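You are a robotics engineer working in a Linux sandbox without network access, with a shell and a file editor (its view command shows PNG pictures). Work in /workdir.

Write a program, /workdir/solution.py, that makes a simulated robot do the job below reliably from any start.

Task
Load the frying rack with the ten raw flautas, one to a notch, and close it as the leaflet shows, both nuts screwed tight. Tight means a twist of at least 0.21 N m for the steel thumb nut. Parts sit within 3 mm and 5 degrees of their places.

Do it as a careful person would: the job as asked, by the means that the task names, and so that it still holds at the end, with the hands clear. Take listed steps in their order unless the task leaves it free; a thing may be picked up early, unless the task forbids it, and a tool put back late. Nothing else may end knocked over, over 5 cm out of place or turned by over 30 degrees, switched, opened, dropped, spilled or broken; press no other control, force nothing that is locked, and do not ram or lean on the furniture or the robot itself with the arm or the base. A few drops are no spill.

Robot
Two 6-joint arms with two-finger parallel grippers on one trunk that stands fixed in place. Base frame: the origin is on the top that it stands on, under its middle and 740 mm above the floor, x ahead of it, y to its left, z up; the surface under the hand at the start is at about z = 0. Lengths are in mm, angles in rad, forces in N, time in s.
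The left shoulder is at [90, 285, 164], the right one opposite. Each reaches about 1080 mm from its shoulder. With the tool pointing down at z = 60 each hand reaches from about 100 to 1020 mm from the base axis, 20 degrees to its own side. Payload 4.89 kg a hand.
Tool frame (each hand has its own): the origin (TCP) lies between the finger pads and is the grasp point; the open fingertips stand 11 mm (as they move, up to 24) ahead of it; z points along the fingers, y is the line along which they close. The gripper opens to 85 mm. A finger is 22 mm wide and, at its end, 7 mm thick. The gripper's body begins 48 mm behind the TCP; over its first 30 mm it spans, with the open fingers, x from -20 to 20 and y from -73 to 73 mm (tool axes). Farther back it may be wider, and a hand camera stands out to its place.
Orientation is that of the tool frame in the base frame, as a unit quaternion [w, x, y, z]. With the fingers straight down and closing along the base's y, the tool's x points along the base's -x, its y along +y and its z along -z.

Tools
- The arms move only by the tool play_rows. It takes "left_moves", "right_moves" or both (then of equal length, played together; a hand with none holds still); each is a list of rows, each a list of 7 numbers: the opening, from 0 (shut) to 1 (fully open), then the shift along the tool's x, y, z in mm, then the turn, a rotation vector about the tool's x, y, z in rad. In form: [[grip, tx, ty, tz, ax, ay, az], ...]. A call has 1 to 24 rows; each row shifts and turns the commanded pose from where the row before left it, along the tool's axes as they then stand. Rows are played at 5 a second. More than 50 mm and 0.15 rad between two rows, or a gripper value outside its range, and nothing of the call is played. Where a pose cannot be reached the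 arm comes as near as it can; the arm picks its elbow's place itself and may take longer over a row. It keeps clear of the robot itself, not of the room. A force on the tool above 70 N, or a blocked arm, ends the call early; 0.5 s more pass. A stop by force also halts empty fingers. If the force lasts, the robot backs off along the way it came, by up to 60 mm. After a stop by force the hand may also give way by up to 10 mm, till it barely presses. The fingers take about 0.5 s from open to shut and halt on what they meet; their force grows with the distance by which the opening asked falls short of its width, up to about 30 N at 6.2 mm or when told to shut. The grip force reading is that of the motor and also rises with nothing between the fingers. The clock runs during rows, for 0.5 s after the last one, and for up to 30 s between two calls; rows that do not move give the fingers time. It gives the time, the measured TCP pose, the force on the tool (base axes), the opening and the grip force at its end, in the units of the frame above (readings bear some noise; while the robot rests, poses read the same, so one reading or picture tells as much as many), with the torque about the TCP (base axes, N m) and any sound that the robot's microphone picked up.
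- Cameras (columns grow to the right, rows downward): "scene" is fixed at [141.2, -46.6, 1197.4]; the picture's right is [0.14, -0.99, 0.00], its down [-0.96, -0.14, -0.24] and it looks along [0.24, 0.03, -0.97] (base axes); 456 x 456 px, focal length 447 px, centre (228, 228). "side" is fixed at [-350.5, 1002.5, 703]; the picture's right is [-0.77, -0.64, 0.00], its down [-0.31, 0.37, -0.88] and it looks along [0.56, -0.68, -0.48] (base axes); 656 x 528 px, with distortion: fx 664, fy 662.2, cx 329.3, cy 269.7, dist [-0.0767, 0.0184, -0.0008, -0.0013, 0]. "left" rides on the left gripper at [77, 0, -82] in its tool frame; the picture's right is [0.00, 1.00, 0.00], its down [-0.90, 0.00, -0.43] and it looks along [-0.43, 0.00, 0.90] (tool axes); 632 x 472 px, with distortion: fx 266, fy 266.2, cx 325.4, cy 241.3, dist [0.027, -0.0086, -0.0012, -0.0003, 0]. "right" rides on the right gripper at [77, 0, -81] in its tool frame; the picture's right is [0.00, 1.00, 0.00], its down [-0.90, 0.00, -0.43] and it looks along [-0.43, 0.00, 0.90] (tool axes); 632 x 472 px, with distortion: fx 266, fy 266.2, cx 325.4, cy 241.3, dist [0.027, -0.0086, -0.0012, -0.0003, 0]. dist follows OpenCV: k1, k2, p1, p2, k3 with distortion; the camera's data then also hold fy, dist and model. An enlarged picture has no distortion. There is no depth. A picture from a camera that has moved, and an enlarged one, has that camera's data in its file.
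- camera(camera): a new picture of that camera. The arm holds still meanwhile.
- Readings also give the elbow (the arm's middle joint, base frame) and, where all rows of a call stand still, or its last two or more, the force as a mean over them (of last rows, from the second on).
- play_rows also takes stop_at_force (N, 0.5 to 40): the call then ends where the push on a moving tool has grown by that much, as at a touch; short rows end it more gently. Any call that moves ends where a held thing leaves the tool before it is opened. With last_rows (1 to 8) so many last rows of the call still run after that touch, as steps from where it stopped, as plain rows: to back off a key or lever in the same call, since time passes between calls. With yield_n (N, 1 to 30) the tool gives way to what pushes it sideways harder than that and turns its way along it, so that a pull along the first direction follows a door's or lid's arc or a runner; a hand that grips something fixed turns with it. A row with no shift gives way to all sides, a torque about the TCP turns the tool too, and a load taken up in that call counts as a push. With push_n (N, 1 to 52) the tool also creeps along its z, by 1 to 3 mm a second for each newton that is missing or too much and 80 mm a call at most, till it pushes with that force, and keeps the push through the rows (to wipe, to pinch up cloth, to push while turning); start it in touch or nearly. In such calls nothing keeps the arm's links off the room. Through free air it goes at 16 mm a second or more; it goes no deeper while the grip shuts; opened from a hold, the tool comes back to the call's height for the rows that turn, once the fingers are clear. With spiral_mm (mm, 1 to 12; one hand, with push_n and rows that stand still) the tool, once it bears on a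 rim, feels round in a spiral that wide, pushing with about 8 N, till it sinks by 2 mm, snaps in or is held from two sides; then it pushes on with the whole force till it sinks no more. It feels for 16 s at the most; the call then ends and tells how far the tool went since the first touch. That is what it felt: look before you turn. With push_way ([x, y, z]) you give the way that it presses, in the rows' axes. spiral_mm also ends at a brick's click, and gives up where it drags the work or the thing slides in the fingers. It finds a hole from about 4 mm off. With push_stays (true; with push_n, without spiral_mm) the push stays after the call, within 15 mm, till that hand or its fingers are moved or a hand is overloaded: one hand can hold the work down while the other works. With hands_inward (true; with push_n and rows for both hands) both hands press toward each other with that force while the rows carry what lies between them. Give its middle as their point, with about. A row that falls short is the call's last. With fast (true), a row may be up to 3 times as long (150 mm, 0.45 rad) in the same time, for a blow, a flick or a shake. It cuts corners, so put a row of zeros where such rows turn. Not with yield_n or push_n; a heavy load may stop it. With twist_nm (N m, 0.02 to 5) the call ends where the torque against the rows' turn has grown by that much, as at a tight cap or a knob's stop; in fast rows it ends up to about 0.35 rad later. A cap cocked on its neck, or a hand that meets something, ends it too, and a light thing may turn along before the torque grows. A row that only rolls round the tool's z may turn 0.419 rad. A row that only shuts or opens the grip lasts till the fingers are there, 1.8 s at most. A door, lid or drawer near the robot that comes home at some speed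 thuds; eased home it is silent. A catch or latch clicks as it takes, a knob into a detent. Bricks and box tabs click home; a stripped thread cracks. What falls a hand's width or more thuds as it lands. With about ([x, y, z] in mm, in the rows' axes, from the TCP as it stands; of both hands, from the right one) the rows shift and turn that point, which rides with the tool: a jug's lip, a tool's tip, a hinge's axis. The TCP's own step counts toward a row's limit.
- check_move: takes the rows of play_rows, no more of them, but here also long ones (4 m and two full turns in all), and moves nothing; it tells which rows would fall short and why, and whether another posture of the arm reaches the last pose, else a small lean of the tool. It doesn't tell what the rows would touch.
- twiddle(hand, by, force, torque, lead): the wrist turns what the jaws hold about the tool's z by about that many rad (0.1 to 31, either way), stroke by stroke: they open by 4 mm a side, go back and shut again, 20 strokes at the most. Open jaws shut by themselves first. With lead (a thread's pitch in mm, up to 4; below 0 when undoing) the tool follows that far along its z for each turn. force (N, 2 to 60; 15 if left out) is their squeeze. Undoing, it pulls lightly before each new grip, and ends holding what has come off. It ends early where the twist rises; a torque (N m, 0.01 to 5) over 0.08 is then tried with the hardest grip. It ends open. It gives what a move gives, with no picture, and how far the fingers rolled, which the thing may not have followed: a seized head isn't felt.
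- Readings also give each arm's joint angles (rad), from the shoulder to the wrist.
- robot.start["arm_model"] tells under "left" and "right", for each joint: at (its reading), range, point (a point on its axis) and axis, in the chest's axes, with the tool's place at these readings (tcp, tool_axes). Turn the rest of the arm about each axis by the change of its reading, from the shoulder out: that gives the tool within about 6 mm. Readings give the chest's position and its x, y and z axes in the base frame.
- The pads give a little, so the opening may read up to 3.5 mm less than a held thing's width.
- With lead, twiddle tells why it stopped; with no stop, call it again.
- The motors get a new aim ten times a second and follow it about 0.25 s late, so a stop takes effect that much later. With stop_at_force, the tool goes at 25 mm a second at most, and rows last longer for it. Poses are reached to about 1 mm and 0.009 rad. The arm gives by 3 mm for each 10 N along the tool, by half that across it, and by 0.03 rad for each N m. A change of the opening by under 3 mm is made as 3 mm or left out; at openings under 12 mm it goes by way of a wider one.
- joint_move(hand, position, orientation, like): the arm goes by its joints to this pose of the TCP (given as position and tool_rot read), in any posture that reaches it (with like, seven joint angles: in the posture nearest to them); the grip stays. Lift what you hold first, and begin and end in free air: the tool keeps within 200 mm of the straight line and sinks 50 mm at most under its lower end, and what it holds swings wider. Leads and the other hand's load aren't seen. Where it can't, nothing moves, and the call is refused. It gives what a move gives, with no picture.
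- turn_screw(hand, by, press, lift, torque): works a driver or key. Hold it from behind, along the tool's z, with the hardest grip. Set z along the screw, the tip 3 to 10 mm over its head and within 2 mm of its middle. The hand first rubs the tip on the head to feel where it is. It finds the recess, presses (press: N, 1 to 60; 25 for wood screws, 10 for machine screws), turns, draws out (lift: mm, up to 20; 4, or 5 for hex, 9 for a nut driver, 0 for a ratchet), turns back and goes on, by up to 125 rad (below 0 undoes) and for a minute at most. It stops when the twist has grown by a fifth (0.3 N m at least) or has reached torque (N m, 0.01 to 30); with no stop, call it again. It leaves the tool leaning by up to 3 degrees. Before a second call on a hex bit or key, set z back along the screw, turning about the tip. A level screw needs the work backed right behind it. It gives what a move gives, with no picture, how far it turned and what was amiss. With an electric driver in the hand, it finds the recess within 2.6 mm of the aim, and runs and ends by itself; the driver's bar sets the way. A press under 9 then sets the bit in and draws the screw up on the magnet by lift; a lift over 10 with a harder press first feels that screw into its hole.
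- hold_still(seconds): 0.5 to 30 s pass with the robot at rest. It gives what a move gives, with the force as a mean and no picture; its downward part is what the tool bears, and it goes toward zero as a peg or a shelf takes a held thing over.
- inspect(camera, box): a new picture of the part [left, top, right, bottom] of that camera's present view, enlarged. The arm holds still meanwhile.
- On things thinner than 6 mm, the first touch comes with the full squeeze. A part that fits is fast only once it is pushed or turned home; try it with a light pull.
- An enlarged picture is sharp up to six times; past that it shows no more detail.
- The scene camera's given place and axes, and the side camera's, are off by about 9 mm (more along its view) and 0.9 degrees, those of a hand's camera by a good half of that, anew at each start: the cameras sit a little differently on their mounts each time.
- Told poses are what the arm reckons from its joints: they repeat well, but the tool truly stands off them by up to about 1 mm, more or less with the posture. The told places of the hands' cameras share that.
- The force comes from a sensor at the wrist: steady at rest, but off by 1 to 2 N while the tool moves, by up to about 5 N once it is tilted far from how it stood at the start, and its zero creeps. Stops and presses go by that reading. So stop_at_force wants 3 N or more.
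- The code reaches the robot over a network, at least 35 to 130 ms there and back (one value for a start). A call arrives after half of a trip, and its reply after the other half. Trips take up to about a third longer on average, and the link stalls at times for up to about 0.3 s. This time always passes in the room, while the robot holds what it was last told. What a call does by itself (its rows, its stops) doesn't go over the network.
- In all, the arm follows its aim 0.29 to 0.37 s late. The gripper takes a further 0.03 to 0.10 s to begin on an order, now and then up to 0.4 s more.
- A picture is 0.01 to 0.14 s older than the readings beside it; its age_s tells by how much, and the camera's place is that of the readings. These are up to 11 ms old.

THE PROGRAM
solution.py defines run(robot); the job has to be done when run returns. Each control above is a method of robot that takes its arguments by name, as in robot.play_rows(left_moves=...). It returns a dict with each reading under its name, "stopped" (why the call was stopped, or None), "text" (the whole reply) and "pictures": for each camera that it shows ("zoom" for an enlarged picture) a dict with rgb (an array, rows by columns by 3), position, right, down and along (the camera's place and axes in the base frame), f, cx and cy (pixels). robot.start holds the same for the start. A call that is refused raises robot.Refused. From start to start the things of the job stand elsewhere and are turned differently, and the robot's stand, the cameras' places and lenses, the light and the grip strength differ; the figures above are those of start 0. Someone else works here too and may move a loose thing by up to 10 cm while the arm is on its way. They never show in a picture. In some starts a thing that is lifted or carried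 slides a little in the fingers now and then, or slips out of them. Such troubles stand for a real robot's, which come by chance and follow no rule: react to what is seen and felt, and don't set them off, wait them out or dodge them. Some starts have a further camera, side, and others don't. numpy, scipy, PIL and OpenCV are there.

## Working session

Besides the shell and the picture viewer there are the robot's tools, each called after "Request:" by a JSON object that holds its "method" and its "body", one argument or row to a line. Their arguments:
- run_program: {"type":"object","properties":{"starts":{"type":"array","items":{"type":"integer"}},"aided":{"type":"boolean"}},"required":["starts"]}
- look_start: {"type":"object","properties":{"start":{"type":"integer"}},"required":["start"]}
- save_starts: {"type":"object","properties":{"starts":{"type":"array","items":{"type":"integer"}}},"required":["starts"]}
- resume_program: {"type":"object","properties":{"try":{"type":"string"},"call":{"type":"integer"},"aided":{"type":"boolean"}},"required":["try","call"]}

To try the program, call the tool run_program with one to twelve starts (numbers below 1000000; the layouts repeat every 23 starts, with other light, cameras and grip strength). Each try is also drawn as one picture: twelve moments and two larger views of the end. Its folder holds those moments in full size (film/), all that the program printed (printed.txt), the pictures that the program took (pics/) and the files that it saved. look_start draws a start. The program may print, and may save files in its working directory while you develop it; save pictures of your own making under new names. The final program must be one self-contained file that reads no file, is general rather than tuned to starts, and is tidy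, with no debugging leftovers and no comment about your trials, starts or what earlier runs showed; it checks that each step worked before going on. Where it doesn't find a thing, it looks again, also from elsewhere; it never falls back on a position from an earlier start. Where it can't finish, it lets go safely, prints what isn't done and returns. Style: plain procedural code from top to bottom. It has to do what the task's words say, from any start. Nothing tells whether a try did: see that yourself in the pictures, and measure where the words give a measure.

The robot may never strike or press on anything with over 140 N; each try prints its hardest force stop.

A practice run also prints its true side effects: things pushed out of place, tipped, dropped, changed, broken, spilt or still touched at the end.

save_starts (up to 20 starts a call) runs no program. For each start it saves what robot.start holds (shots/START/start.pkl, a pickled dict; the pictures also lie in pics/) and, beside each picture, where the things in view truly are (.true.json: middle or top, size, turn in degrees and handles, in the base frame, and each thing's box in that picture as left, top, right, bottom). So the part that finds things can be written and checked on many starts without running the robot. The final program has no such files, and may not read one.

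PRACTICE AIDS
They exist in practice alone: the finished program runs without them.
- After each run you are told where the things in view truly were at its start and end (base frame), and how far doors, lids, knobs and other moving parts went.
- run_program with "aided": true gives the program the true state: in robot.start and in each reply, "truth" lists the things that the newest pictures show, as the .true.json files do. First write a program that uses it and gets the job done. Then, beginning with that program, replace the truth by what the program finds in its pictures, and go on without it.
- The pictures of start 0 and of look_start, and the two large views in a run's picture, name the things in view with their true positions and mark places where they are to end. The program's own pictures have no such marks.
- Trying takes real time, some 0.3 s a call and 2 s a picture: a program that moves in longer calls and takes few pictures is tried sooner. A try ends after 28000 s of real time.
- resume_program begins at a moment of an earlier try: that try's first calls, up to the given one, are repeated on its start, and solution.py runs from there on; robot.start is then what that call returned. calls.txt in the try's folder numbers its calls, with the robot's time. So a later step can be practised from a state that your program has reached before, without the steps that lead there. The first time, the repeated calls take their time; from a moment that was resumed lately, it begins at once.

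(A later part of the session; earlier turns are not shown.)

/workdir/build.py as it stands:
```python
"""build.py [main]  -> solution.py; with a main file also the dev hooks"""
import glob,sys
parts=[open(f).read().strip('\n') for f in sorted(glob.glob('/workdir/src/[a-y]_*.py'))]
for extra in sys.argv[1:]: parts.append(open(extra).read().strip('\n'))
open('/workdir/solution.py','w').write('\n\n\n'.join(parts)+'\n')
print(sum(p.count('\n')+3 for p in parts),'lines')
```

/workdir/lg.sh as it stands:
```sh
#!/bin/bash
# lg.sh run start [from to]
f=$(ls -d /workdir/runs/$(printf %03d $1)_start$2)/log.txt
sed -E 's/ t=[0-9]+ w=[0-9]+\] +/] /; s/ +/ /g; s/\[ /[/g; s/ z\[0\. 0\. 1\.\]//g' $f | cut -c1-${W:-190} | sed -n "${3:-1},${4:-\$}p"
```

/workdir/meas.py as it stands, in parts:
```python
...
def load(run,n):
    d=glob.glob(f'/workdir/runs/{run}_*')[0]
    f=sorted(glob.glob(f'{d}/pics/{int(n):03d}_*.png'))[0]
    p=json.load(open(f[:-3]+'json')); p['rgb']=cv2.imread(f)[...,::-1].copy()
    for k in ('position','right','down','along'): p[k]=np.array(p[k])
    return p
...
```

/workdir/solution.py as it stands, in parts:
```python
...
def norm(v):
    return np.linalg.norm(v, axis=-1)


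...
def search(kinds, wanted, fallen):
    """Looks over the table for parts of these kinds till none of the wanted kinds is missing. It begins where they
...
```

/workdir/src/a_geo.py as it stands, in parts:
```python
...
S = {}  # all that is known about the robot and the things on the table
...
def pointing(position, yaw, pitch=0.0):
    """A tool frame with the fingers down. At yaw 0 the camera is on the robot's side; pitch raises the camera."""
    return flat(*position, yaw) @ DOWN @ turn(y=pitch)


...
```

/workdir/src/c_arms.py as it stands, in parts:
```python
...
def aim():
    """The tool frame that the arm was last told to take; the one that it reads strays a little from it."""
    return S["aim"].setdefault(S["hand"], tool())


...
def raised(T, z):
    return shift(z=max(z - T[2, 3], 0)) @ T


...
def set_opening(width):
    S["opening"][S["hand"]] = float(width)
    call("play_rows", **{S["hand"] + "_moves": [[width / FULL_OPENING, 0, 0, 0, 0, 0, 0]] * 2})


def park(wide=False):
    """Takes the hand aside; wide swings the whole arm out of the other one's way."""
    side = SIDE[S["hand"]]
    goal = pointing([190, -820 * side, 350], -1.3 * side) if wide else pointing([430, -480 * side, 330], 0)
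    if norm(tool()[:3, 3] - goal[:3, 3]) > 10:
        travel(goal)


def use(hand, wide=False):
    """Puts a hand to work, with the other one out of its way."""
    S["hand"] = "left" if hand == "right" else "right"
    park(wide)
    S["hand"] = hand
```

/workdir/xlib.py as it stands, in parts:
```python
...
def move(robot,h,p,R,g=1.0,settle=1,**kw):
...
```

View /workdir/v/s.png

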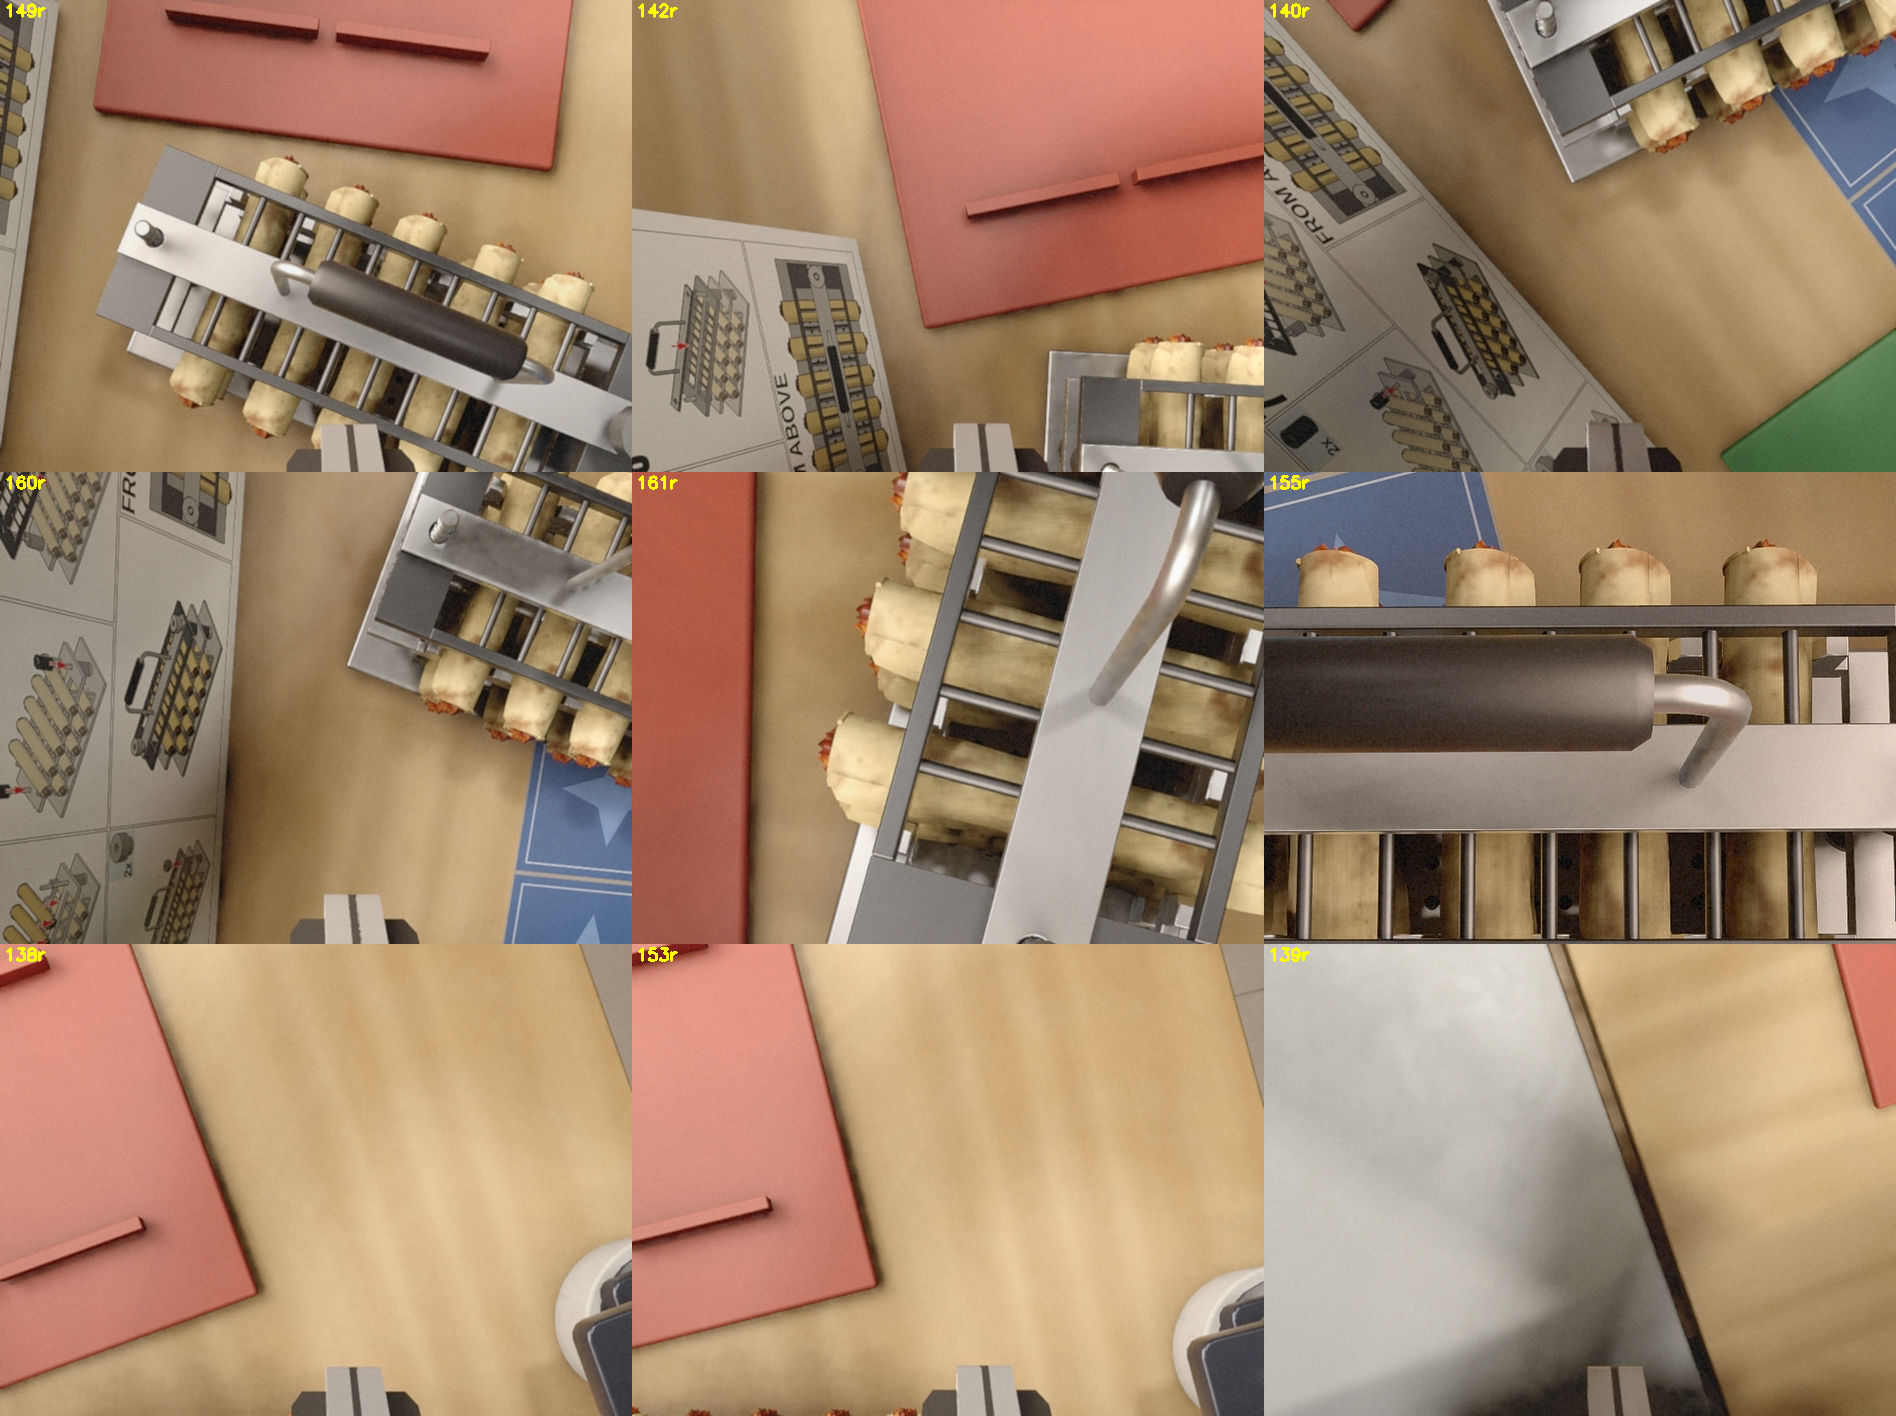

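```bash
cd /workdir && ./lg.sh 42 224 | grep -E "SOUND|STOP|raised" | head; cat src/a_geo.py src/b_shapes.py
```

```text
[107] STOP stopped in row 4 (left hand): the held thing left the tool; the commanded pose is now the measured one [327.7 477.1 88.4] [0.6 0.4 -0.3]
[665] STOP stopped in row 10 (right hand): the held thing left the tool; the commanded pose is now the measured one [358. -267.4 179.3] [-0.3 0.6 -0.1]
[665] SOUND heard thud
[665] travel raised Setback the nut left the fingers
[665] put_in raised Setback the nut left the fingers
[1448] travel raised Setback the arm can't get where it was sent
[1448] look_at raised Setback the arm can't get where it was sent
[1601] look_at raised RuntimeError call limit
"""Loads the frying rack with ten flautas and closes it in the leaflet's order.

Lengths are in mm and angles in rad. A frame is a 4 x 4 matrix, in the base frame unless its name says otherwise.
"""
import functools
import itertools

import cv2
import numpy as np
from scipy import ndimage
from scipy.optimize import least_squares
from scipy.spatial import cKDTree
from scipy.spatial.transform import Rotation

S = {}  # all that is known about the robot and the things on the table


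class GiveUp(Exception):
    """The job can't go on; the message tells why."""


class Setback(Exception):
    """A step went wrong in a way that a new attempt may mend."""


# ---------------------------------------------------------------- frames

def shift(x=0.0, y=0.0, z=0.0):
    T = np.eye(4)
    T[:3, 3] = x, y, z
    return T


def turn(x=0.0, y=0.0, z=0.0):
    T = np.eye(4)
    T[:3, :3] = Rotation.from_rotvec([x, y, z]).as_matrix()
    return T


def inverse(T):
    return np.linalg.inv(T)


def apply(T, points):
    return np.asarray(points, float) @ T[:3, :3].T + T[:3, 3]


def rotvec(T):
    return Rotation.from_matrix(T[:3, :3]).as_rotvec()


def heading(T):
    return np.arctan2(T[1, 0], T[0, 0])


def roll_of(T):
    """How far a frame is turned about its x, from having its z up."""
    return np.arctan2(T[2, 1], T[2, 2])


def wrap(angle, period=2 * np.pi):
    return (angle + period / 2) % period - period / 2


def norm(v):
    return np.linalg.norm(v, axis=-1)


def unit(v):
    return v / np.maximum(norm(v), 1e-9)[..., None]


def place_of(thing):
    """Where a part is, or the camera that took a picture."""
    return thing["frame"][:3, 3]


def flat(x, y, z, yaw=0.0):
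    return shift(x, y, z) @ turn(z=yaw)


DOWN = turn(y=np.pi)


def pointing(position, yaw, pitch=0.0):
    """A tool frame with the fingers down. At yaw 0 the camera is on the robot's side; pitch raises the camera."""
    return flat(*position, yaw) @ DOWN @ turn(y=pitch)


def lean_and_yaw(T):
    """Splits a tool's orientation into a yaw and the lean (a rotation vector) that follows it."""
    axis = np.cross([0, 0, -1.0], T[:3, 2])
    lean = unit(axis) * np.arctan2(norm(axis), -T[2, 2])
    return lean, heading(turn(*-lean) @ T @ DOWN)


# ---------------------------------------------------------------- shapes
# A shape is a list of solids. A part is a dict with its kind (the name of its shape) and its frame.

def box(x0, x1, y0, y1, z0, z1, seen=True):
    """A block; seen tells whether its edges are looked for in pictures."""
    low, high = np.array([x0, y0, z0], float), np.array([x1, y1, z1], float)
    return dict(frame=shift(*(low + high) / 2), half=abs(high - low) / 2, round=False, seen=seen, holes=[])


def rod(frame, radius, z0, z1, bore=0.0, seen=True):
    """A round bar along the z of a frame, with the radius of its bore."""
    return dict(frame=frame @ shift(z=(z0 + z1) / 2), half=np.array([radius, radius, abs(z1 - z0) / 2]),
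                round=True, seen=seen, holes=[(0, 0, bore)] if bore else [])


def drilled(solid, holes):
    x0, y0 = solid["frame"][:2, 3]
    return dict(solid, holes=[(x - x0, y - y0, radius) for x, y, radius in holes])


def teeth(z0, z1, seen):
    """The teeth between the notches: blocks with narrower tops, of which only the upper faces are looked for."""
    spans = [(x - 7.5, x + 7.5, 3) for x in (-60.75, -20.25, 20.25, 60.75)] + [(-106, -93.75, 2), (93.75, 106, 2)]
    blocks = [box(x0, x1, y - 3, y + 3, z0, z1 - 4.5, seen=False) for x0, x1, _ in spans for y in (-RAIL, RAIL)]
    return blocks + [dict(box(x0 + cut, x1 - cut, y - 3, y + 3, z1 - 4.5, z1, seen and cut == 3), sides=False)
                     for x0, x1, cut in spans for y in (-RAIL, RAIL)]


def plate_frame():
    ends = [drilled(box(s * 108, s * 136, -45, 45, 0, 8), [(s * POST, 0, 5)]) for s in (-1, 1)]
    return ends + [box(-110, 110, y - w, y + w, 0, 8) for y, w in ((-RAIL, 3), (0, 7), (RAIL, 3))]


POST, POST_TOP, RAIL, ROD_PITCH, BAR = 122.0, 117.0, 42.0, 20.7, 75.7
NOTCHES = (-81.0, -40.5, 0.0, 40.5, 81.0)
DOTS = np.array([(11.5 * i, 14.0 * j, 8.0) for i in range(-8, 9) for j in range(-2, 3)])
ALONG_X, ALONG_Y = turn(y=np.pi / 2), turn(x=np.pi / 2)
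SHAPES = {
    "base": [drilled(box(-138, 138, -60, 60, 0, 8), [(x, y, 2.25) for x, y, _ in DOTS])]
    + [box(-101, 101, y - 3, y + 3, 8, 13, seen=False) for y in (-RAIL, RAIL)] + teeth(13, 27, False)
    + [rod(shift(x), 11, 8, 13.5) for x in (-POST, POST)]
    + [dict(rod(shift(x), 3.9, 13.5, POST_TOP - 2), ends=False) for x in (-POST, POST)]
    + [dict(rod(shift(x), 3.05, POST_TOP - 0.5, POST_TOP), sides=False) for x in (-POST, POST)],
    "tier": plate_frame() + teeth(8, 21, True),
    "grid": plate_frame() + [rod(shift(ROD_PITCH * i, 0, 4) @ ALONG_Y, 1.5, -40, 40) for i in range(-4, 5)],
    "handle": [dict(drilled(box(-136, 136, -12.8, 12.8, 0, 5), [(-POST, 0, 5), (POST, 0, 5)]), polished=True),
               dict(rod(shift(z=BAR) @ ALONG_X, 8.9, -38, 38), ends=False),
               dict(rod(shift(z=BAR) @ ALONG_X, 6.7, -40, 40), sides=False),
               rod(shift(z=BAR) @ ALONG_X, 3, -55, 55, seen=False)]
    + [dict(rod(shift(x), 1.8, 5, 60), ends=False) for x in (-55.3, 55.3)]
    + [rod(shift(x), 3, 60, BAR, seen=False) for x in (-55.3, 55.3)],
    "tray": [box(-143.5, 143.5, -148.5, 148.5, 0, 8)]
    + [dict(box(-105, 105, y - 4, y + 4, 8, 20), sides=False) for y in (-84.5, 84.5)],
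    "board": [box(-143.5, 143.5, -124, 124, 0, 8)],
    "spacer": [rod(np.eye(4), 11, -15, 15, bore=4.5)],
    "nut": [rod(np.eye(4), 13.75, -6, 6, bore=4.3), rod(np.eye(4), 9, -14, -6, bore=4.3)],
    "flauta": [rod(ALONG_X, 12, -66, 66)],
}


def solids_of(parts):
    return [dict(solid, frame=part["frame"] @ solid["frame"])
            for part in parts for solid in part.get("shape", SHAPES[part["kind"]])]


def solids_but(*left_out):
    return solids_of(part for part in S["parts"] if not any(part is other for other in left_out))


def within(solid, points):
    """Points in the solid's own frame."""
    return (points - solid["frame"][:3, 3]) @ solid["frame"][:3, :3]


def distance(solid, points):
    """How far the points lie outside a solid; below 0 inside it."""
    p = abs(within(solid, points))
    if solid["round"]:
        d = np.stack([np.hypot(p[..., 0], p[..., 1]), p[..., 2]], -1) - solid["half"][1:]
    else:
        d = p - solid["half"]
    return norm(np.maximum(d, 0)) + np.minimum(d.max(-1), 0)


def hidden(points, eye, solids, margin=-0.3):
    """Which points can't be seen from the eye; the solids count as grown by the margin."""
    out = np.zeros(len(points), bool)
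    for solid in solids:
        start, half = within(solid, eye), solid["half"] + margin
        way = within(solid, points) - start + 1e-9
        a, b = (-half - start) / way, (half - start) / way
        enter, leave = np.minimum(a, b).max(1), np.maximum(a, b).min(1)
        if solid["round"]:
            square = (way[:, :2] ** 2).sum(1)
            nearest = -way[:, :2] @ start[:2] / square
            depth = np.sqrt(np.maximum(nearest ** 2 + (half[0] ** 2 - start[:2] @ start[:2]) / square, 0))
            enter, leave = np.maximum(enter, nearest - depth), np.minimum(leave, nearest + depth)
        out |= (enter < leave) & (enter < 1) & (leave > 0)
    return out


def line(a, b, step):
    n = max(int(norm(b - a) / step), 3)
    return a + (np.arange(n)[:, None] + 0.5) / n * (b - a), np.tile(unit(b - a), (n, 1))


def circle(centre, radius, step):
    n = max(int(2 * np.pi * radius / step), 6)
    angle = np.arange(n) * 2 * np.pi / n
    cos, sin, zero = np.cos(angle), np.sin(angle), np.zeros(n)
    return centre + radius * np.stack([cos, sin, zero], 1), np.stack([-sin, cos, zero], 1)


def solid_edges(solid, eye, step):
    """The edges of one solid that face the eye, as pairs of points and their directions, in the solid's frame.
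    A polished face that is seen at a glancing angle mirrors what it stands on, and doesn't show."""
    eye, half, edges = within(solid, eye), solid["half"], []
    before = half + 0.45 * norm(eye) * solid.get("polished", False)
    for side in (-1, 1):
        face_shows = side * eye[2] > before[2]
        if face_shows:
            edges += [circle([x, y, side * half[2]], r, step / 2) for x, y, r in solid["holes"]]
        if solid["round"]:
            points, ways = circle([0, 0, side * half[2]], half[0], step * 0.7)
            shows = face_shows | (points[:, :2] @ eye[:2] > half[0] ** 2) & solid.get("sides", True)
            if solid.get("ends", True):
                edges.append((points[shows], ways[shows]))
            if solid.get("sides", True) and norm(eye[:2]) > half[0] + 0.12 * abs(eye[2]):
                angle = np.arctan2(eye[1], eye[0]) + side * np.arccos(half[0] / norm(eye[:2]))
                middle = half[0] * np.array([np.cos(angle), np.sin(angle), 0])
                edges.append(line(middle - [0, 0, half[2]], middle + [0, 0, half[2]], step))
    if not solid["round"]:
        for axis, signs in itertools.product(range(3), itertools.product((-1, 1), repeat=2)):
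            corner = np.insert(signs, axis, 0)
            if (corner * eye > before).any() and half[axis] > 5 if solid.get("sides", True) else corner[2] > 0:
                reach = np.eye(3)[axis] * half
                edges.append(line(corner * half - reach, corner * half + reach, step))
    return edges


def outline(part, eye, step, others=()):
    """Points on the edges of a part that show from the eye, and the edges' directions there."""
    solids, points, ways = solids_of([part]), [], []
    for solid in solids:
        if solid["seen"]:
            p, w = map(np.concatenate, zip(*solid_edges(solid, eye, step), np.zeros((2, 0, 3))))
            p = apply(solid["frame"], p)
            free = np.all([distance(other, p) > 0.3 for other in solids if other is not solid] + [p[:, 2] > -99], 0)
            points.append(p[free])
            ways.append(w[free] @ solid["frame"][:3, :3].T)
    points, ways = np.concatenate(points), np.concatenate(ways)
    shows = ~hidden(points, eye, solids + list(others))
    return points[shows], ways[shows]
```

```bash
cd /workdir && cat src/c_arms.py; cat resm.py; cat res.py
```

```text
# ---------------------------------------------------------------- the arms
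SIDE = {"right": 1.0, "left": -1.0}
FULL_OPENING = 85.0
WRIST_TO_TCP, WRIST_OUT, WRIST_SIDE = 242.0, 100.0, 133.5
CAMERA = shift(77, 0, -82) @ turn(y=-0.444) @ turn(z=np.pi / 2)  # as told, in the tool's frame
TABLE = box(-500, 1500, -1500, 1500, -100, 0)
BACK_WALL = dict(box(0, 400, -1500, 1500, -300, 900), frame=shift(515) @ turn(y=0.47) @ shift(200, 0, 300))
CAMERA_POLE = box(-200, 55, -110, 110, 0, 1200)
RACK_ROOM = box(60, 600, -350, 400, 0, POST_TOP)


def call(name, **arguments):
    try:
        reply = getattr(S["robot"], name)(**arguments)
    except S["robot"].Refused as refusal:
        raise Setback("%s was refused: %s" % (name, refusal))
    if "left_position" in reply:
        S["reading"] = reply
    if S["held"]:
        S["held"]["frame"] = tool() @ S["held"]["in hand"]
    return reply


def reading(name):
    """A reading of the hand that is at work."""
    return np.array(S["reading"][S["hand"] + "_" + name], float)


def tool():
    return shift(*reading("position")) @ turn(*Rotation.from_quat(np.roll(reading("tool_rot"), -1)).as_rotvec())


def shoulder():
    return S["shoulders"][S["hand"]]


def posture(T):
    """The arm's swing and the wrist's roll at a tool frame, and the wrist's joints; None where it can't get there."""
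    mirror = np.array([1, SIDE[S["hand"]], 1])
    along, across = T[:3, 2] * mirror, T[:3, 1] * mirror * mirror[1]
    wrist = (T[:3, 3] - shoulder()) * mirror - WRIST_TO_TCP * along
    if norm(wrist[:2]) < WRIST_SIDE + 25:
        return None
    swing = np.arctan2(wrist[1], wrist[0]) - np.arcsin(WRIST_SIDE / norm(wrist[:2]))
    side = np.array([-np.sin(swing), np.cos(swing), 0])
    axis = unit(np.cross(along, side))
    zero = unit(side - along * (side @ along))
    roll = np.arctan2(np.cross(zero, across) @ along, zero @ across)
    joints = np.array([wrist, wrist - WRIST_OUT * axis, wrist - WRIST_OUT * axis - WRIST_SIDE * side])
    if abs(roll) > 2.95 or not 145 < norm(joints[2]) < 800:
        return None
    return swing, roll, shoulder() + joints * mirror


def fingertip(width):
    return np.interp(width, [20, 26, 38, 60, 85], [24, 23.4, 22, 18.5, 11])


def fingers(width):
    """The gripper as far as its camera sees it, in the tool's frame."""
    tip, y = fingertip(width), width / 2
    steps = [(11, y, y + 7, tip - 7, tip), (11, y, y + 13.5, tip - 28, tip - 7), (11, y, y + 19, tip - 37, tip - 28),
             (20, 7, y + 30, tip - 48, tip - 37), (20, 7, y / 2 + 46, -40, tip - 48), (20, 7, y / 4 + 62, -75, -40)]
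    return [box(-x, x, s * y0, s * y1, z0, z1) for x, y0, y1, z0, z1 in steps for s in (-1, 1)]


def skin(solids, step):
    """Points all over the surface of solids."""
    points = []
    for solid in solids:
        half = solid["half"]
        p = np.stack(np.meshgrid(*[np.linspace(-h, h, int(2 * h / step) + 2) for h in half]), -1).reshape(-1, 3)
        p = p[(abs(p) > half - 0.01).any(1)]
        if solid["round"]:
            p[:, :2] = unit(p[:, :2]) * abs(p[:, :2]).max(1)[:, None]
        points.append(apply(solid["frame"], p))
    return np.concatenate(points)


@functools.lru_cache(None)
def hand_skin(width):
    palm = [box(-30, 30, -40, 40, -95, -48)]
    body = [rod(np.eye(4), 42, -200, -95), box(62, 102, -22, 22, -112, -77), box(30, 80, -16, 16, -126, -100)]
    return np.concatenate([skin(fingers(width)[:6], 4), skin(fingers(width)[6:] + palm, 6), skin(body, 11)])


@functools.lru_cache(None)
def kind_skin(kind):
    return skin(SHAPES[kind], 5 if kind in ("spacer", "nut", "flauta") else 9)


def part_skin(part):
    return apply(part["frame"], kind_skin(part["kind"]))


def gap(points, solids, most=30.0):
    """The least distance between points and solids, up to most."""
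    tree = cKDTree(points) if len(solids) > 12 else None
    for solid in solids:
        near = points
        if tree and norm(solid["half"]) < 200:
            near = points[tree.query_ball_point(solid["frame"][:3, 3], max(norm(solid["half"]) + most, 0))]
        if len(near):
            most = min(most, distance(solid, near).min())
    return most


def obstacles(*left_out):
    """The solids of all that the hand may hit, the table first."""
    feet = [dict(rod(shift(x, y), 68, 0, 230), own=True) for x, y, _ in S["shoulders"].values()]
    return [TABLE, BACK_WALL, CAMERA_POLE] + feet + solids_but(S["held"], *left_out)


def clearance(T, width, solids, loaded=False):
    """How far the hand, its wrist and maybe its load keep from solids at a tool frame; below 0 if they hit or the
    arm can't get there."""
    arm, points = posture(T), hand_skin(round(width))
    if arm is None:
        return -99.0
    if loaded and S["held"]:
        points = np.concatenate([points, apply(S["held"]["in hand"], kind_skin(S["held"]["kind"]))])
    return min(gap(apply(T, points), solids), gap(arm[2], [s for s in solids if "own" not in s], 92.0) - 62)


def path(start, end, step):
    """Tool frames along a straight way that bends round the arm's own foot and keeps the wrist from winding up."""
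    def frame(share):
        p = a + share * (b - a)
        p[:2] *= max(1.0, min(norm(a[:2]), norm(b[:2])) / norm(p[:2]))
        return shift(*shoulder() + p) @ turn(*lean0 + share * (lean1 - lean0)) @ turn(z=yaw0 + share * swing) @ DOWN

    def longest_step(n):
        frames = [frame(i / n) for i in range(n + 1)]
        steps = [inverse(T) @ after for T, after in zip(frames, frames[1:])]
        return max(max(norm(T[:3, 3]), 320 * norm(rotvec(T))) for T in steps)

    (lean0, yaw0), (lean1, yaw1) = lean_and_yaw(start), lean_and_yaw(end)
    arms = posture(start), posture(end)
    about = SIDE[S["hand"]] * (arms[1][0] - arms[0][0] - arms[1][1] + arms[0][1]) if all(arms) else 0.0
    swing = about + wrap(yaw1 - yaw0 - about)
    a, b = start[:3, 3] - shoulder(), end[:3, 3] - shoulder()
    n = int(np.ceil(24 * longest_step(24) / step - 0.01))
    while 24 < n < 1000 and longest_step(n) > 1.05 * step:
        n += n // 4
    return [frame(i / n) for i in range(1, n + 1)]


def route(stations, step):
    stations = [aim()] + list(stations)
    return [frame for a, b in zip(stations, stations[1:]) for frame in path(a, b, step)]


def aim():
    """The tool frame that the arm was last told to take; the one that it reads strays a little from it."""
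    return S["aim"].setdefault(S["hand"], tool())


def reckon(share):
    """Brings the aim nearer to the reading by a share, or onto it where the two can't belong together."""
    error = inverse(aim()) @ tool()
    if norm(error[:3, 3]) > 2.2 or norm(rotvec(error)) > 0.02:
        share = 1.0
    S["aim"][S["hand"]] = aim() @ shift(*share * error[:3, 3]) @ turn(*share * rotvec(error))


def rows_for(frames):
    steps = [inverse(a) @ b for a, b in zip([aim()] + frames, frames)]
    grip = S["opening"][S["hand"]] / FULL_OPENING
    return [[grip, *map(float, step[:3, 3]), *map(float, rotvec(step))] for step in steps]


def play(frames, **options):
    """Moves the hand through frames, one to a row. Gives whether a force stopped it."""
    frames, stopped = frames + (frames[-1:] or [aim()]), False
    while frames and not stopped:
        batch, frames = frames[:24], frames[24:]
        way = unit(batch[-1][:3, 3] - aim()[:3, 3])
        reply = call("play_rows", **{S["hand"] + "_moves": rows_for(batch)}, **options)
        stopped, short = bool(reply["stopped"]), tool()[:3, 3] - batch[-1][:3, 3]
        S["aim"][S["hand"]] = shift(*way * (way @ short)) @ batch[-1] if stopped else batch[-1]
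        if stopped:
            reckon(0.0)
        elif norm(short) > 7 or any("out of reach" in key for key in reply):
            reckon(1.0)
            raise Setback("the arm can't get where it was sent")
    if S["held"] and not holds(S["held"]):
        raise Setback("the %s left the fingers" % S["held"]["kind"])
    return stopped


def move(*stations):
    """Moves the hand through free air, straight from station to station."""
    for _ in range(2):
        if play(route(stations, 30.0 if S["held"] else 44.0)):
            raise Setback("the hand was stopped on its way")
        reckon(0.4)
        if norm(tool()[:3, 3] - stations[-1][:3, 3]) < 3:
            return
        stations = stations[-1:]
    raise Setback("the hand didn't get where it was sent")


def raised(T, z):
    return shift(z=max(z - T[2, 3], 0)) @ T


def passes(*stations):
    """Whether the arm, with the fingers as they now stand, gets through these tool frames clear of the robot itself."""
    frames = route(stations, 100.0)
    frames = frames[::-(len(frames) // 24 + 1)][::-1]
    return not frames or not any(
        "fall short" in key for key in call("check_move", **{S["hand"] + "_moves": rows_for(frames)}))


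def reachable(*stations):
    """Whether the hand gets to these tool frames by a high way."""
    return passes(raised(aim(), 230), raised(stations[0], 230), *stations)


def travel(goal):
    """Moves the hand to a tool frame by the lowest way that is clear, wherever the rack may have got to."""
    start, solids, tight = aim(), obstacles() + [RACK_ROOM], []
    open_air = pointing([400, -300 * SIDE[S["hand"]], 330], 0)
    heights = [z for z in range(70, 440, 20) if z > min(start[2, 3], goal[2, 3], 420) - 20]
    for z, via in [(z, []) for z in heights] + [(230, [open_air])]:
        way, least = [raised(start, z), *via, raised(goal, z)], 30.0
        for T in way[:1] + [T for a, b in zip(way, way[1:]) for T in path(a, b, 35.0)]:
            least = min(least, clearance(T, S["opening"][S["hand"]], solids, loaded=True))
            if least < 0:
                break
        if least <= 15:
            tight.append((least + z / 1000, way))
        elif passes(*way, goal):
            return move(*way, goal)
    for _, way in sorted(tight, key=lambda entry: -entry[0]):
        if way[0][2, 3] > 200 and passes(*way, goal):
            return move(*way, goal)
    raise Setback("the hand has no clear way")


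def feel(goal, force, step=5.0):
    """Moves the hand to a tool frame close by, in short steps. Gives whether it met something with that force."""
    return play(route([goal], step), stop_at_force=force)


def set_opening(width):
    S["opening"][S["hand"]] = float(width)
    call("play_rows", **{S["hand"] + "_moves": [[width / FULL_OPENING, 0, 0, 0, 0, 0, 0]] * 2})


def park(wide=False):
    """Takes the hand aside; wide swings the whole arm out of the other one's way."""
    side = SIDE[S["hand"]]
    goal = pointing([190, -820 * side, 350], -1.3 * side) if wide else pointing([430, -480 * side, 330], 0)
    if norm(tool()[:3, 3] - goal[:3, 3]) > 10:
        travel(goal)


def use(hand, wide=False):
    """Puts a hand to work, with the other one out of its way."""
    S["hand"] = "left" if hand == "right" else "right"
    park(wide)
    S["hand"] = hand
"""resm.py go.py run:start:call ...: builds solution.py that resumes with whichever saved state fits robot.start"""
import sys,pickle,glob,base64,zlib,subprocess,os
import numpy as np
table=[]
for arg in sys.argv[2:]:
    run,start,call=arg.split(':')
    d=glob.glob(f'/workdir/runs/{int(run):03d}_start{start}')[0]
    c='/tmp/cache/'+d.split('/')[-1]+'/states.pkl'
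    states=pickle.load(open(c,'rb')) if os.path.exists(c) else pickle.load(open(d+'/log.pkl','rb'))[1]
    st=states[int(call)]; st.setdefault('homes',[]); st.setdefault('setbacks',0); st.setdefault('to seek',set()); st.setdefault('not found',[]); st.setdefault('searches',0)
    table.append((st['aim'][st['hand']][:3,3].round(1).tolist(),st['hand'],int(call),base64.b64encode(zlib.compress(pickle.dumps(st))).decode()))
    print(arg,table[-1][:3],st['to seek'],len(st['homes']),[(p['kind'],p['frame'][:3,3].round()) for p in st['parts'] if 'seat' not in p and p['kind'] in('tier','grid','handle')])
open('/tmp/resume.py','w').write(open(sys.argv[1]).read()+f'''
def main(robot):
    spot, hand, n, packed = min({table!r}, key=lambda e: norm(np.array(robot.start[e[1] + "_position"]) - e[0]))
    resume(robot, packed)
    DEV["calls"] = n
    DEV["limit"] = n + 160
    go()
''')
subprocess.run(['python3','/workdir/build.py','hooks.py','/tmp/resume.py'],cwd='/workdir')
"""res.py run start call [main.py]: builds solution.py that resumes with the state saved at that call"""
import sys,pickle,glob,base64,zlib,subprocess
run,start,call=sys.argv[1:4]
d=glob.glob(f'/workdir/runs/{int(run):03d}_start{start}')[0]
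pics,states=pickle.load(open(d+'/log.pkl','rb'))
if call=='?': print({k:sum('seat' in p for p in v['parts']) for k,v in states.items()}); sys.exit()
st=states[int(call)]; st.setdefault('aim',{}); st.setdefault('to seek',set()); st.setdefault('homes',[]); st.setdefault('setbacks',0); st.setdefault('to confirm',[]); st.setdefault('rack is','known'); [p.setdefault('placings',1) for p in st['parts'] if 'seat' in p]; st.setdefault('floor',dict(left=0.2,right=0.9))
packed=base64.b64encode(zlib.compress(pickle.dumps(st))).decode()
body=open(sys.argv[4]).read() if len(sys.argv)>4 else '''def go():
    load_and_close(); stand_clear()
'''
open('/tmp/resume.py','w').write(body+f'\ndef main(robot):\n    resume(robot, "{packed}")\n    DEV["calls"] = {call}\n    go()\n')
subprocess.run(['python3','/workdir/build.py','hooks.py','/tmp/resume.py'],cwd='/workdir')
```

```bash
cd /workdir && cat > /tmp/roll.py <<'E'
import glob,re,numpy as np
for f in sorted(glob.glob('/workdir/runs/*/log.txt')):
    L=open(f,errors='ignore').read().split('\n')
    stress='stress' in open(f.replace('log.txt','solution.py')).read().lower() or 'DROP' in open(f).read()
    for i,l in enumerate(L):
        m=re.search(r'travel raised Setback the (nut|spacer) left the fingers',l)
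        if not m: continue
        k=m.group(1); at=None; to=None
        for j in range(i,min(i+8,len(L))):
            q=re.search(r'forget +%s\[([^\]]*)\]'%k,L[j])
            if q: at=np.array(q.group(1).split(),float); break
        for j in range(i,len(L)):
            q=re.search(r'note +%s\[([^\]]*)\](.*)-> True'%k,L[j])
            if q: to=np.array(q.group(1).split(),float); break
        if at is not None: print(f.split('/')[-2],'S' if stress else ' ',k,at.round(),None if to is None else (to.round(),round(np.linalg.norm((to-at)[:2]))), j-i)
E
python3 /tmp/roll.py; cat stress.py | head -40
```

```text
020_start127   spacer [224.  61. 170.] None 295
021_start115   nut [ 315. -320.  184.] (array([ 390., -344.,    8.]), 79) 10
024_start127   spacer [403.  30. 170.] (array([368., -17.,  14.]), 59) 10
032_start175 S spacer [336. -26. 167.] (array([277., -75.,  10.]), 77) 10
036_start201   nut [ 277. -413.  150.] (array([ 298., -262.,   21.]), 152) 12
036_start205   nut [ 424. -111.  150.] (array([ 402., -159.,   14.]), 53) 12
041_start212   spacer [ 314. -215.  159.] (array([ 222., -206.,   18.]), 92) 12
041_start212   nut [ 321. -383.  154.] (array([ 314., -414.,   14.]), 32) 12
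041_start213   nut [ 208. -225.  150.] (array([ 176., -206.,   14.]), 38) 12
042_start224   nut [ 358. -268.  159.] (array([396., 571.,  15.]), 840) 470
042_start229   nut [ 292. -184.  189.] (array([ 293., -224.,   21.]), 41) 12
# dev only: lets parts fall on the way to the rack, to practise the recovery
import sys
def stress(robot, chance, steps, skip=(), low=0.4):
    global travel, screw_on, leaflet, search, move
    rng, _travel, _move, done = np.random.default_rng(int(robot.start["pictures"]["left"]["rgb"].sum())), travel, move, {}
    def drop(why):
        part = S["held"]
        say("DROP", brief(part), why)
        opening = S["opening"][S["hand"]]
        set_opening(part["width"] + 8); set_opening(opening); play([])
    def plan():
        key = len(steps_left())
        if key not in done:
            done[key] = ("low" if rng.random() < low else "way") if rng.random() < chance[S["held"]["kind"]] else None
        return key
    def move(*stations):
        part = S["held"]
        if part and "bound for" not in part and len(stations) == 2 and sys._getframe(1).f_code.co_name == "take" and done[plan()] == "low":
            done[plan()] = None
            _move(stations[0], stations[0] @ shift(z=-40))
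            drop("low")
        _move(*stations)
    def travel(goal):
        part = S["held"]
        if part and "bound for" in part and norm((S["rack"]["frame"] @ part["bound for"] - goal @ part["in hand"])[:2, 3]) < 1 and done[plan()] == "way":
            done[plan()] = None
            way = path(raised(aim(), goal[2, 3] - 15), shift(z=-15) @ goal, 10.0)
            share = rng.uniform(0.05, 1)
            _travel(way[int(share * len(way))])
            drop("share %.2f" % share)
        _travel(goal)
    def screw_on(nut):
        twiddle(3); nut["tight"] = True; move(over_seat(nut, nut["seat"], 70))
    _leaflet, _search = leaflet, search
    leaflet = lambda: [s for s in _leaflet()[:steps] if s[0] not in skip]
    search = lambda kinds, *a: None if kinds[0] in skip else _search(kinds, *a)
```

```bash
cd /workdir && cat hooks.py | sed -n 1,200p | cut -c1-170 | grep -n -A14 "def resume\|def run\|def main" | head -70
cat > /tmp/g2.py <<'E'
def go():
    robot = S["robot"]
    def dump(r, name):
        for k, p in r["pictures"].items():
            cv2.imwrite("%s_%s.png" % (name, k), p["rgb"][..., ::-1])
        print(name, [(t.get("name"), t.get("middle") or t.get("top")) for t in r.get("truth", []) if "nut" in str(t.get("name"))])
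    try:
        set_opening(0)
        for i, (p, yaw, pitch) in enumerate([((560, -330, 200), 1.2, 0.7), ((590, -300, 110), 1.45, 0.95), ((560, -450, 250), 0.2, 0.6), ((400, -650, 250), -1.0, 0.6), ((300, -100, 250), 1.5, 0.8), ((250, -330, 300), 1.5, 0.2)]):
            goal = pointing(p, yaw, pitch)
            try:
                move(raised(aim(), 260), raised(goal, 260), goal)
                dump(robot.camera(camera="right"), "look%d" % i)
            except Setback as why:
                print(i, why)
        move(raised(aim(), 300))
        park(True)
        dump(robot.camera(camera="scene"), "scene")
        for i, b in enumerate(([0, 0, 228, 228], [228, 0, 456, 228], [0, 228, 228, 456], [228, 228, 456, 456])):
            dump(robot.inspect(camera="scene", box=b), "quad%d" % i)
        use("left", True)
        set_opening(0)
        for i, (p, yaw, pitch) in enumerate([((560, 430, 200), -1.2, 0.7), ((590, 400, 110), -1.45, 0.95)]):
            goal = pointing(p, yaw, pitch)
            try:
                move(raised(aim(), 260), raised(goal, 260), goal)
                dump(robot.camera(camera="left"), "left%d" % i)
            except Setback as why:
                print(i, why)
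    except Exception as e:
        print("error", repr(e))
E
python3 resm.py /tmp/g2.py 42:224:667; python3 -c "
import json,glob
for s in (224%23,):
    d=json.load(open(glob.glob('shots/%d/pics/*scene.true.json'%s)[0]))
    for t in (d if isinstance(d,list) else d.get('things',d)):
        if 'flauta' not in str(t): print(str(t)[:200])
"
```

```text
86:def run(robot):
87-    try:
88-        main(robot) if "main" in globals() else _run(robot)
89-    except Exception:
90-        say(traceback.format_exc()); print(traceback.format_exc()[-600:])
91-    for part in S["parts"]: say("END", brief(part), "seated" if "seat" in part else "")
92-    DEV["states"][DEV["calls"]] = snapshot()
93-    pickle.dump((DEV["pics"], DEV["states"]), open("log.pkl", "wb"))
94:def resume(robot, packed):
95-    S.update(pickle.loads(zlib.decompress(base64.b64decode(packed))), robot=robot, reading=robot.start)
96-    S["lens"] = {h: dict(rgb=np.zeros((472, 632, 3)), f=266.0, cx=325.4, cy=241.3) for h in SIDE}
1968 lines
42:224:667 ([358.1, -267.7, 249.3], 'right', 667) {'nut'} 13 []
{'name': 'rack base', 'centre': [314.0, 28.0, 59.0], 'size': [280.0, 124.0, 117.0], 'yaw': 165.0, 'tilt': 0, 'foot_top_z': [0.0, 117.0], 'box': [176, 213, 292, 304]}
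{'name': 'dark spacer', 'centre': [238.0, -113.0, 23.0], 'size': [22.0, 22.0, 30.0], 'yaw': -90.0, 'tilt': 0, 'foot_top_z': [8.0, 38.0], 'box': [187, 299, 197, 308]}
{'name': 'dark spacer', 'centre': [173.0, -148.0, 15.0], 'size': [22.0, 22.0, 30.0], 'yaw': 9.0, 'tilt': 0, 'foot_top_z': [0.0, 30.0], 'box': [159, 307, 169, 316]}
{'name': 'dark spacer', 'centre': [178.0, -294.0, 15.0], 'size': [22.0, 22.0, 30.0], 'yaw': -110.0, 'tilt': 0, 'foot_top_z': [0.0, 30.0], 'box': [145, 366, 156, 377]}
{'name': 'dark spacer', 'centre': [194.0, -210.0, 15.0], 'size': [22.0, 22.0, 30.0], 'yaw': -32.0, 'tilt': 0, 'foot_top_z': [0.0, 30.0], 'box': [161, 334, 171, 343]}
{'name': 'notched tier', 'centre': [315.0, -245.0, 31.0], 'size': [272.0, 90.0, 21.0], 'yaw': -90.0, 'tilt': 0, 'foot_top_z': [20.0, 41.0], 'box': [179, 305, 240, 415]}
```

Request:
{"method": "resume_program", "body": {
  "try": "042_start224",
  "call": 667,
  "aided": true
}}

```text
start 224: the program ran to its end; ended at 1283 s after 26 calls; force stops 0; side effects: rack leaflet is still touched; picture: runs/043_start224/film.png
truly, at the start (base frame, mm): rack base middle [314.0, 28.0, 59.0], turned 165.0 degrees; raw flauta middle [291.0, 477.0, 20.0], turned -92.0 degrees; raw flauta middle [289.0, 430.0, 20.0], turned -92.0 degrees; raw flauta middle [288.0, 383.0, 20.0], turned -92.0 degrees; raw flauta middle [286.0, 336.0, 20.0], turned -92.0 degrees; raw flauta middle [284.0, 289.0, 20.0], turned -92.0 degrees; dark spacer middle [238.0, -113.0, 23.0], turned -90.0 degrees; dark spacer middle [173.0, -148.0, 15.0], turned 9.0 degrees; raw flauta middle [441.0, 472.0, 20.0], turned -92.0 degrees; raw flauta middle [439.0, 425.0, 20.0], turned -92.0 degrees; raw flauta middle [438.0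, 378.0, 20.0], turned -92.0 degrees; raw flauta middle [436.0, 331.0, 20.0], turned -92.0 degrees; raw flauta middle [434.0, 284.0, 20.0], turned -92.0 degrees; dark spacer middle [178.0, -294.0, 15.0], turned -110.0 degrees; dark spacer middle [194.0, -210.0, 15.0], turned -32.0 degrees; notched tier middle [315.0, -245.0, 31.0], turned -90.0 degrees
truly, at the end (base frame, mm): rack base middle [314.0, 28.0, 59.0], turned 165.0 degrees; raw flauta middle [275.0, 39.0, 64.0], turned 165.0 degrees; raw flauta middle [236.0, 49.0, 64.0], turned 165.0 degrees; raw flauta middle [393.0, 7.0, 26.0], turned 165.0 degrees; raw flauta middle [274.0, 39.0, 26.0], turned 165.0 degrees; raw flauta middle [314.0, 28.0, 26.0], turned 166.0 degrees; dark spacer middle [196.0, 58.0, 67.0], turned -74.0 degrees; dark spacer middle [431.0, -3.0, 29.0], turned 2.0 degrees; raw flauta middle [315.0, 28.0, 64.0], turned 166.0 degrees; raw flauta middle [353.0, 18.0, 64.0], turned 166.0 degrees; raw flauta middle [235.0, 48.0, 26.0], turned 166.0 degrees; raw flauta middle [392.0, 8.0, 64.0], turned 165.0 degrees; raw flauta middle [353.0, 19.0, 26.0], turned 165.0 degrees; dark spacer middle [432.0, -3.0, 67.0], turned -110.0 degrees; dark spacer middle [196.0, 58.0, 29.0], turned -7.0 degrees; notched tier middle [314.0, 28.0, 55.0], turned 165.0 degrees
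look0 []
look1 []
look2 []
look3 []
look4 []
look5 []
scene []
quad0 []
quad1 []
quad2 []
quad3 []
left0 []
left1 []
```

```bash
cd /workdir/runs/043_start224 && ls; python3 -c "
import cv2,glob,numpy as np
fs=sorted(glob.glob('look*.png'))+sorted(glob.glob('left*.png'))+['scene_scene.png']
ims=[]
for f in fs:
    i=cv2.resize(cv2.imread(f),(632,472)); cv2.putText(i,f,(5,18),0,0.6,(0,255,255),2); ims.append(i)
while len(ims)%3: ims.append(ims[0]*0)
cv2.imwrite('/workdir/v/s.png',np.vstack([np.hstack(ims[k:k+3]) for k in range(0,len(ims),3)]))
"
```

```text
calls.txt
film
film.png
left0_left.png
left1_left.png
log.pkl
log.txt
look0_right.png
look1_right.png
look2_right.png
look3_right.png
look4_right.png
look5_right.png
pics
printed.txt
quad0_zoom.png
quad1_zoom.png
quad2_zoom.png
quad3_zoom.png
scene_scene.png
solution.py
```

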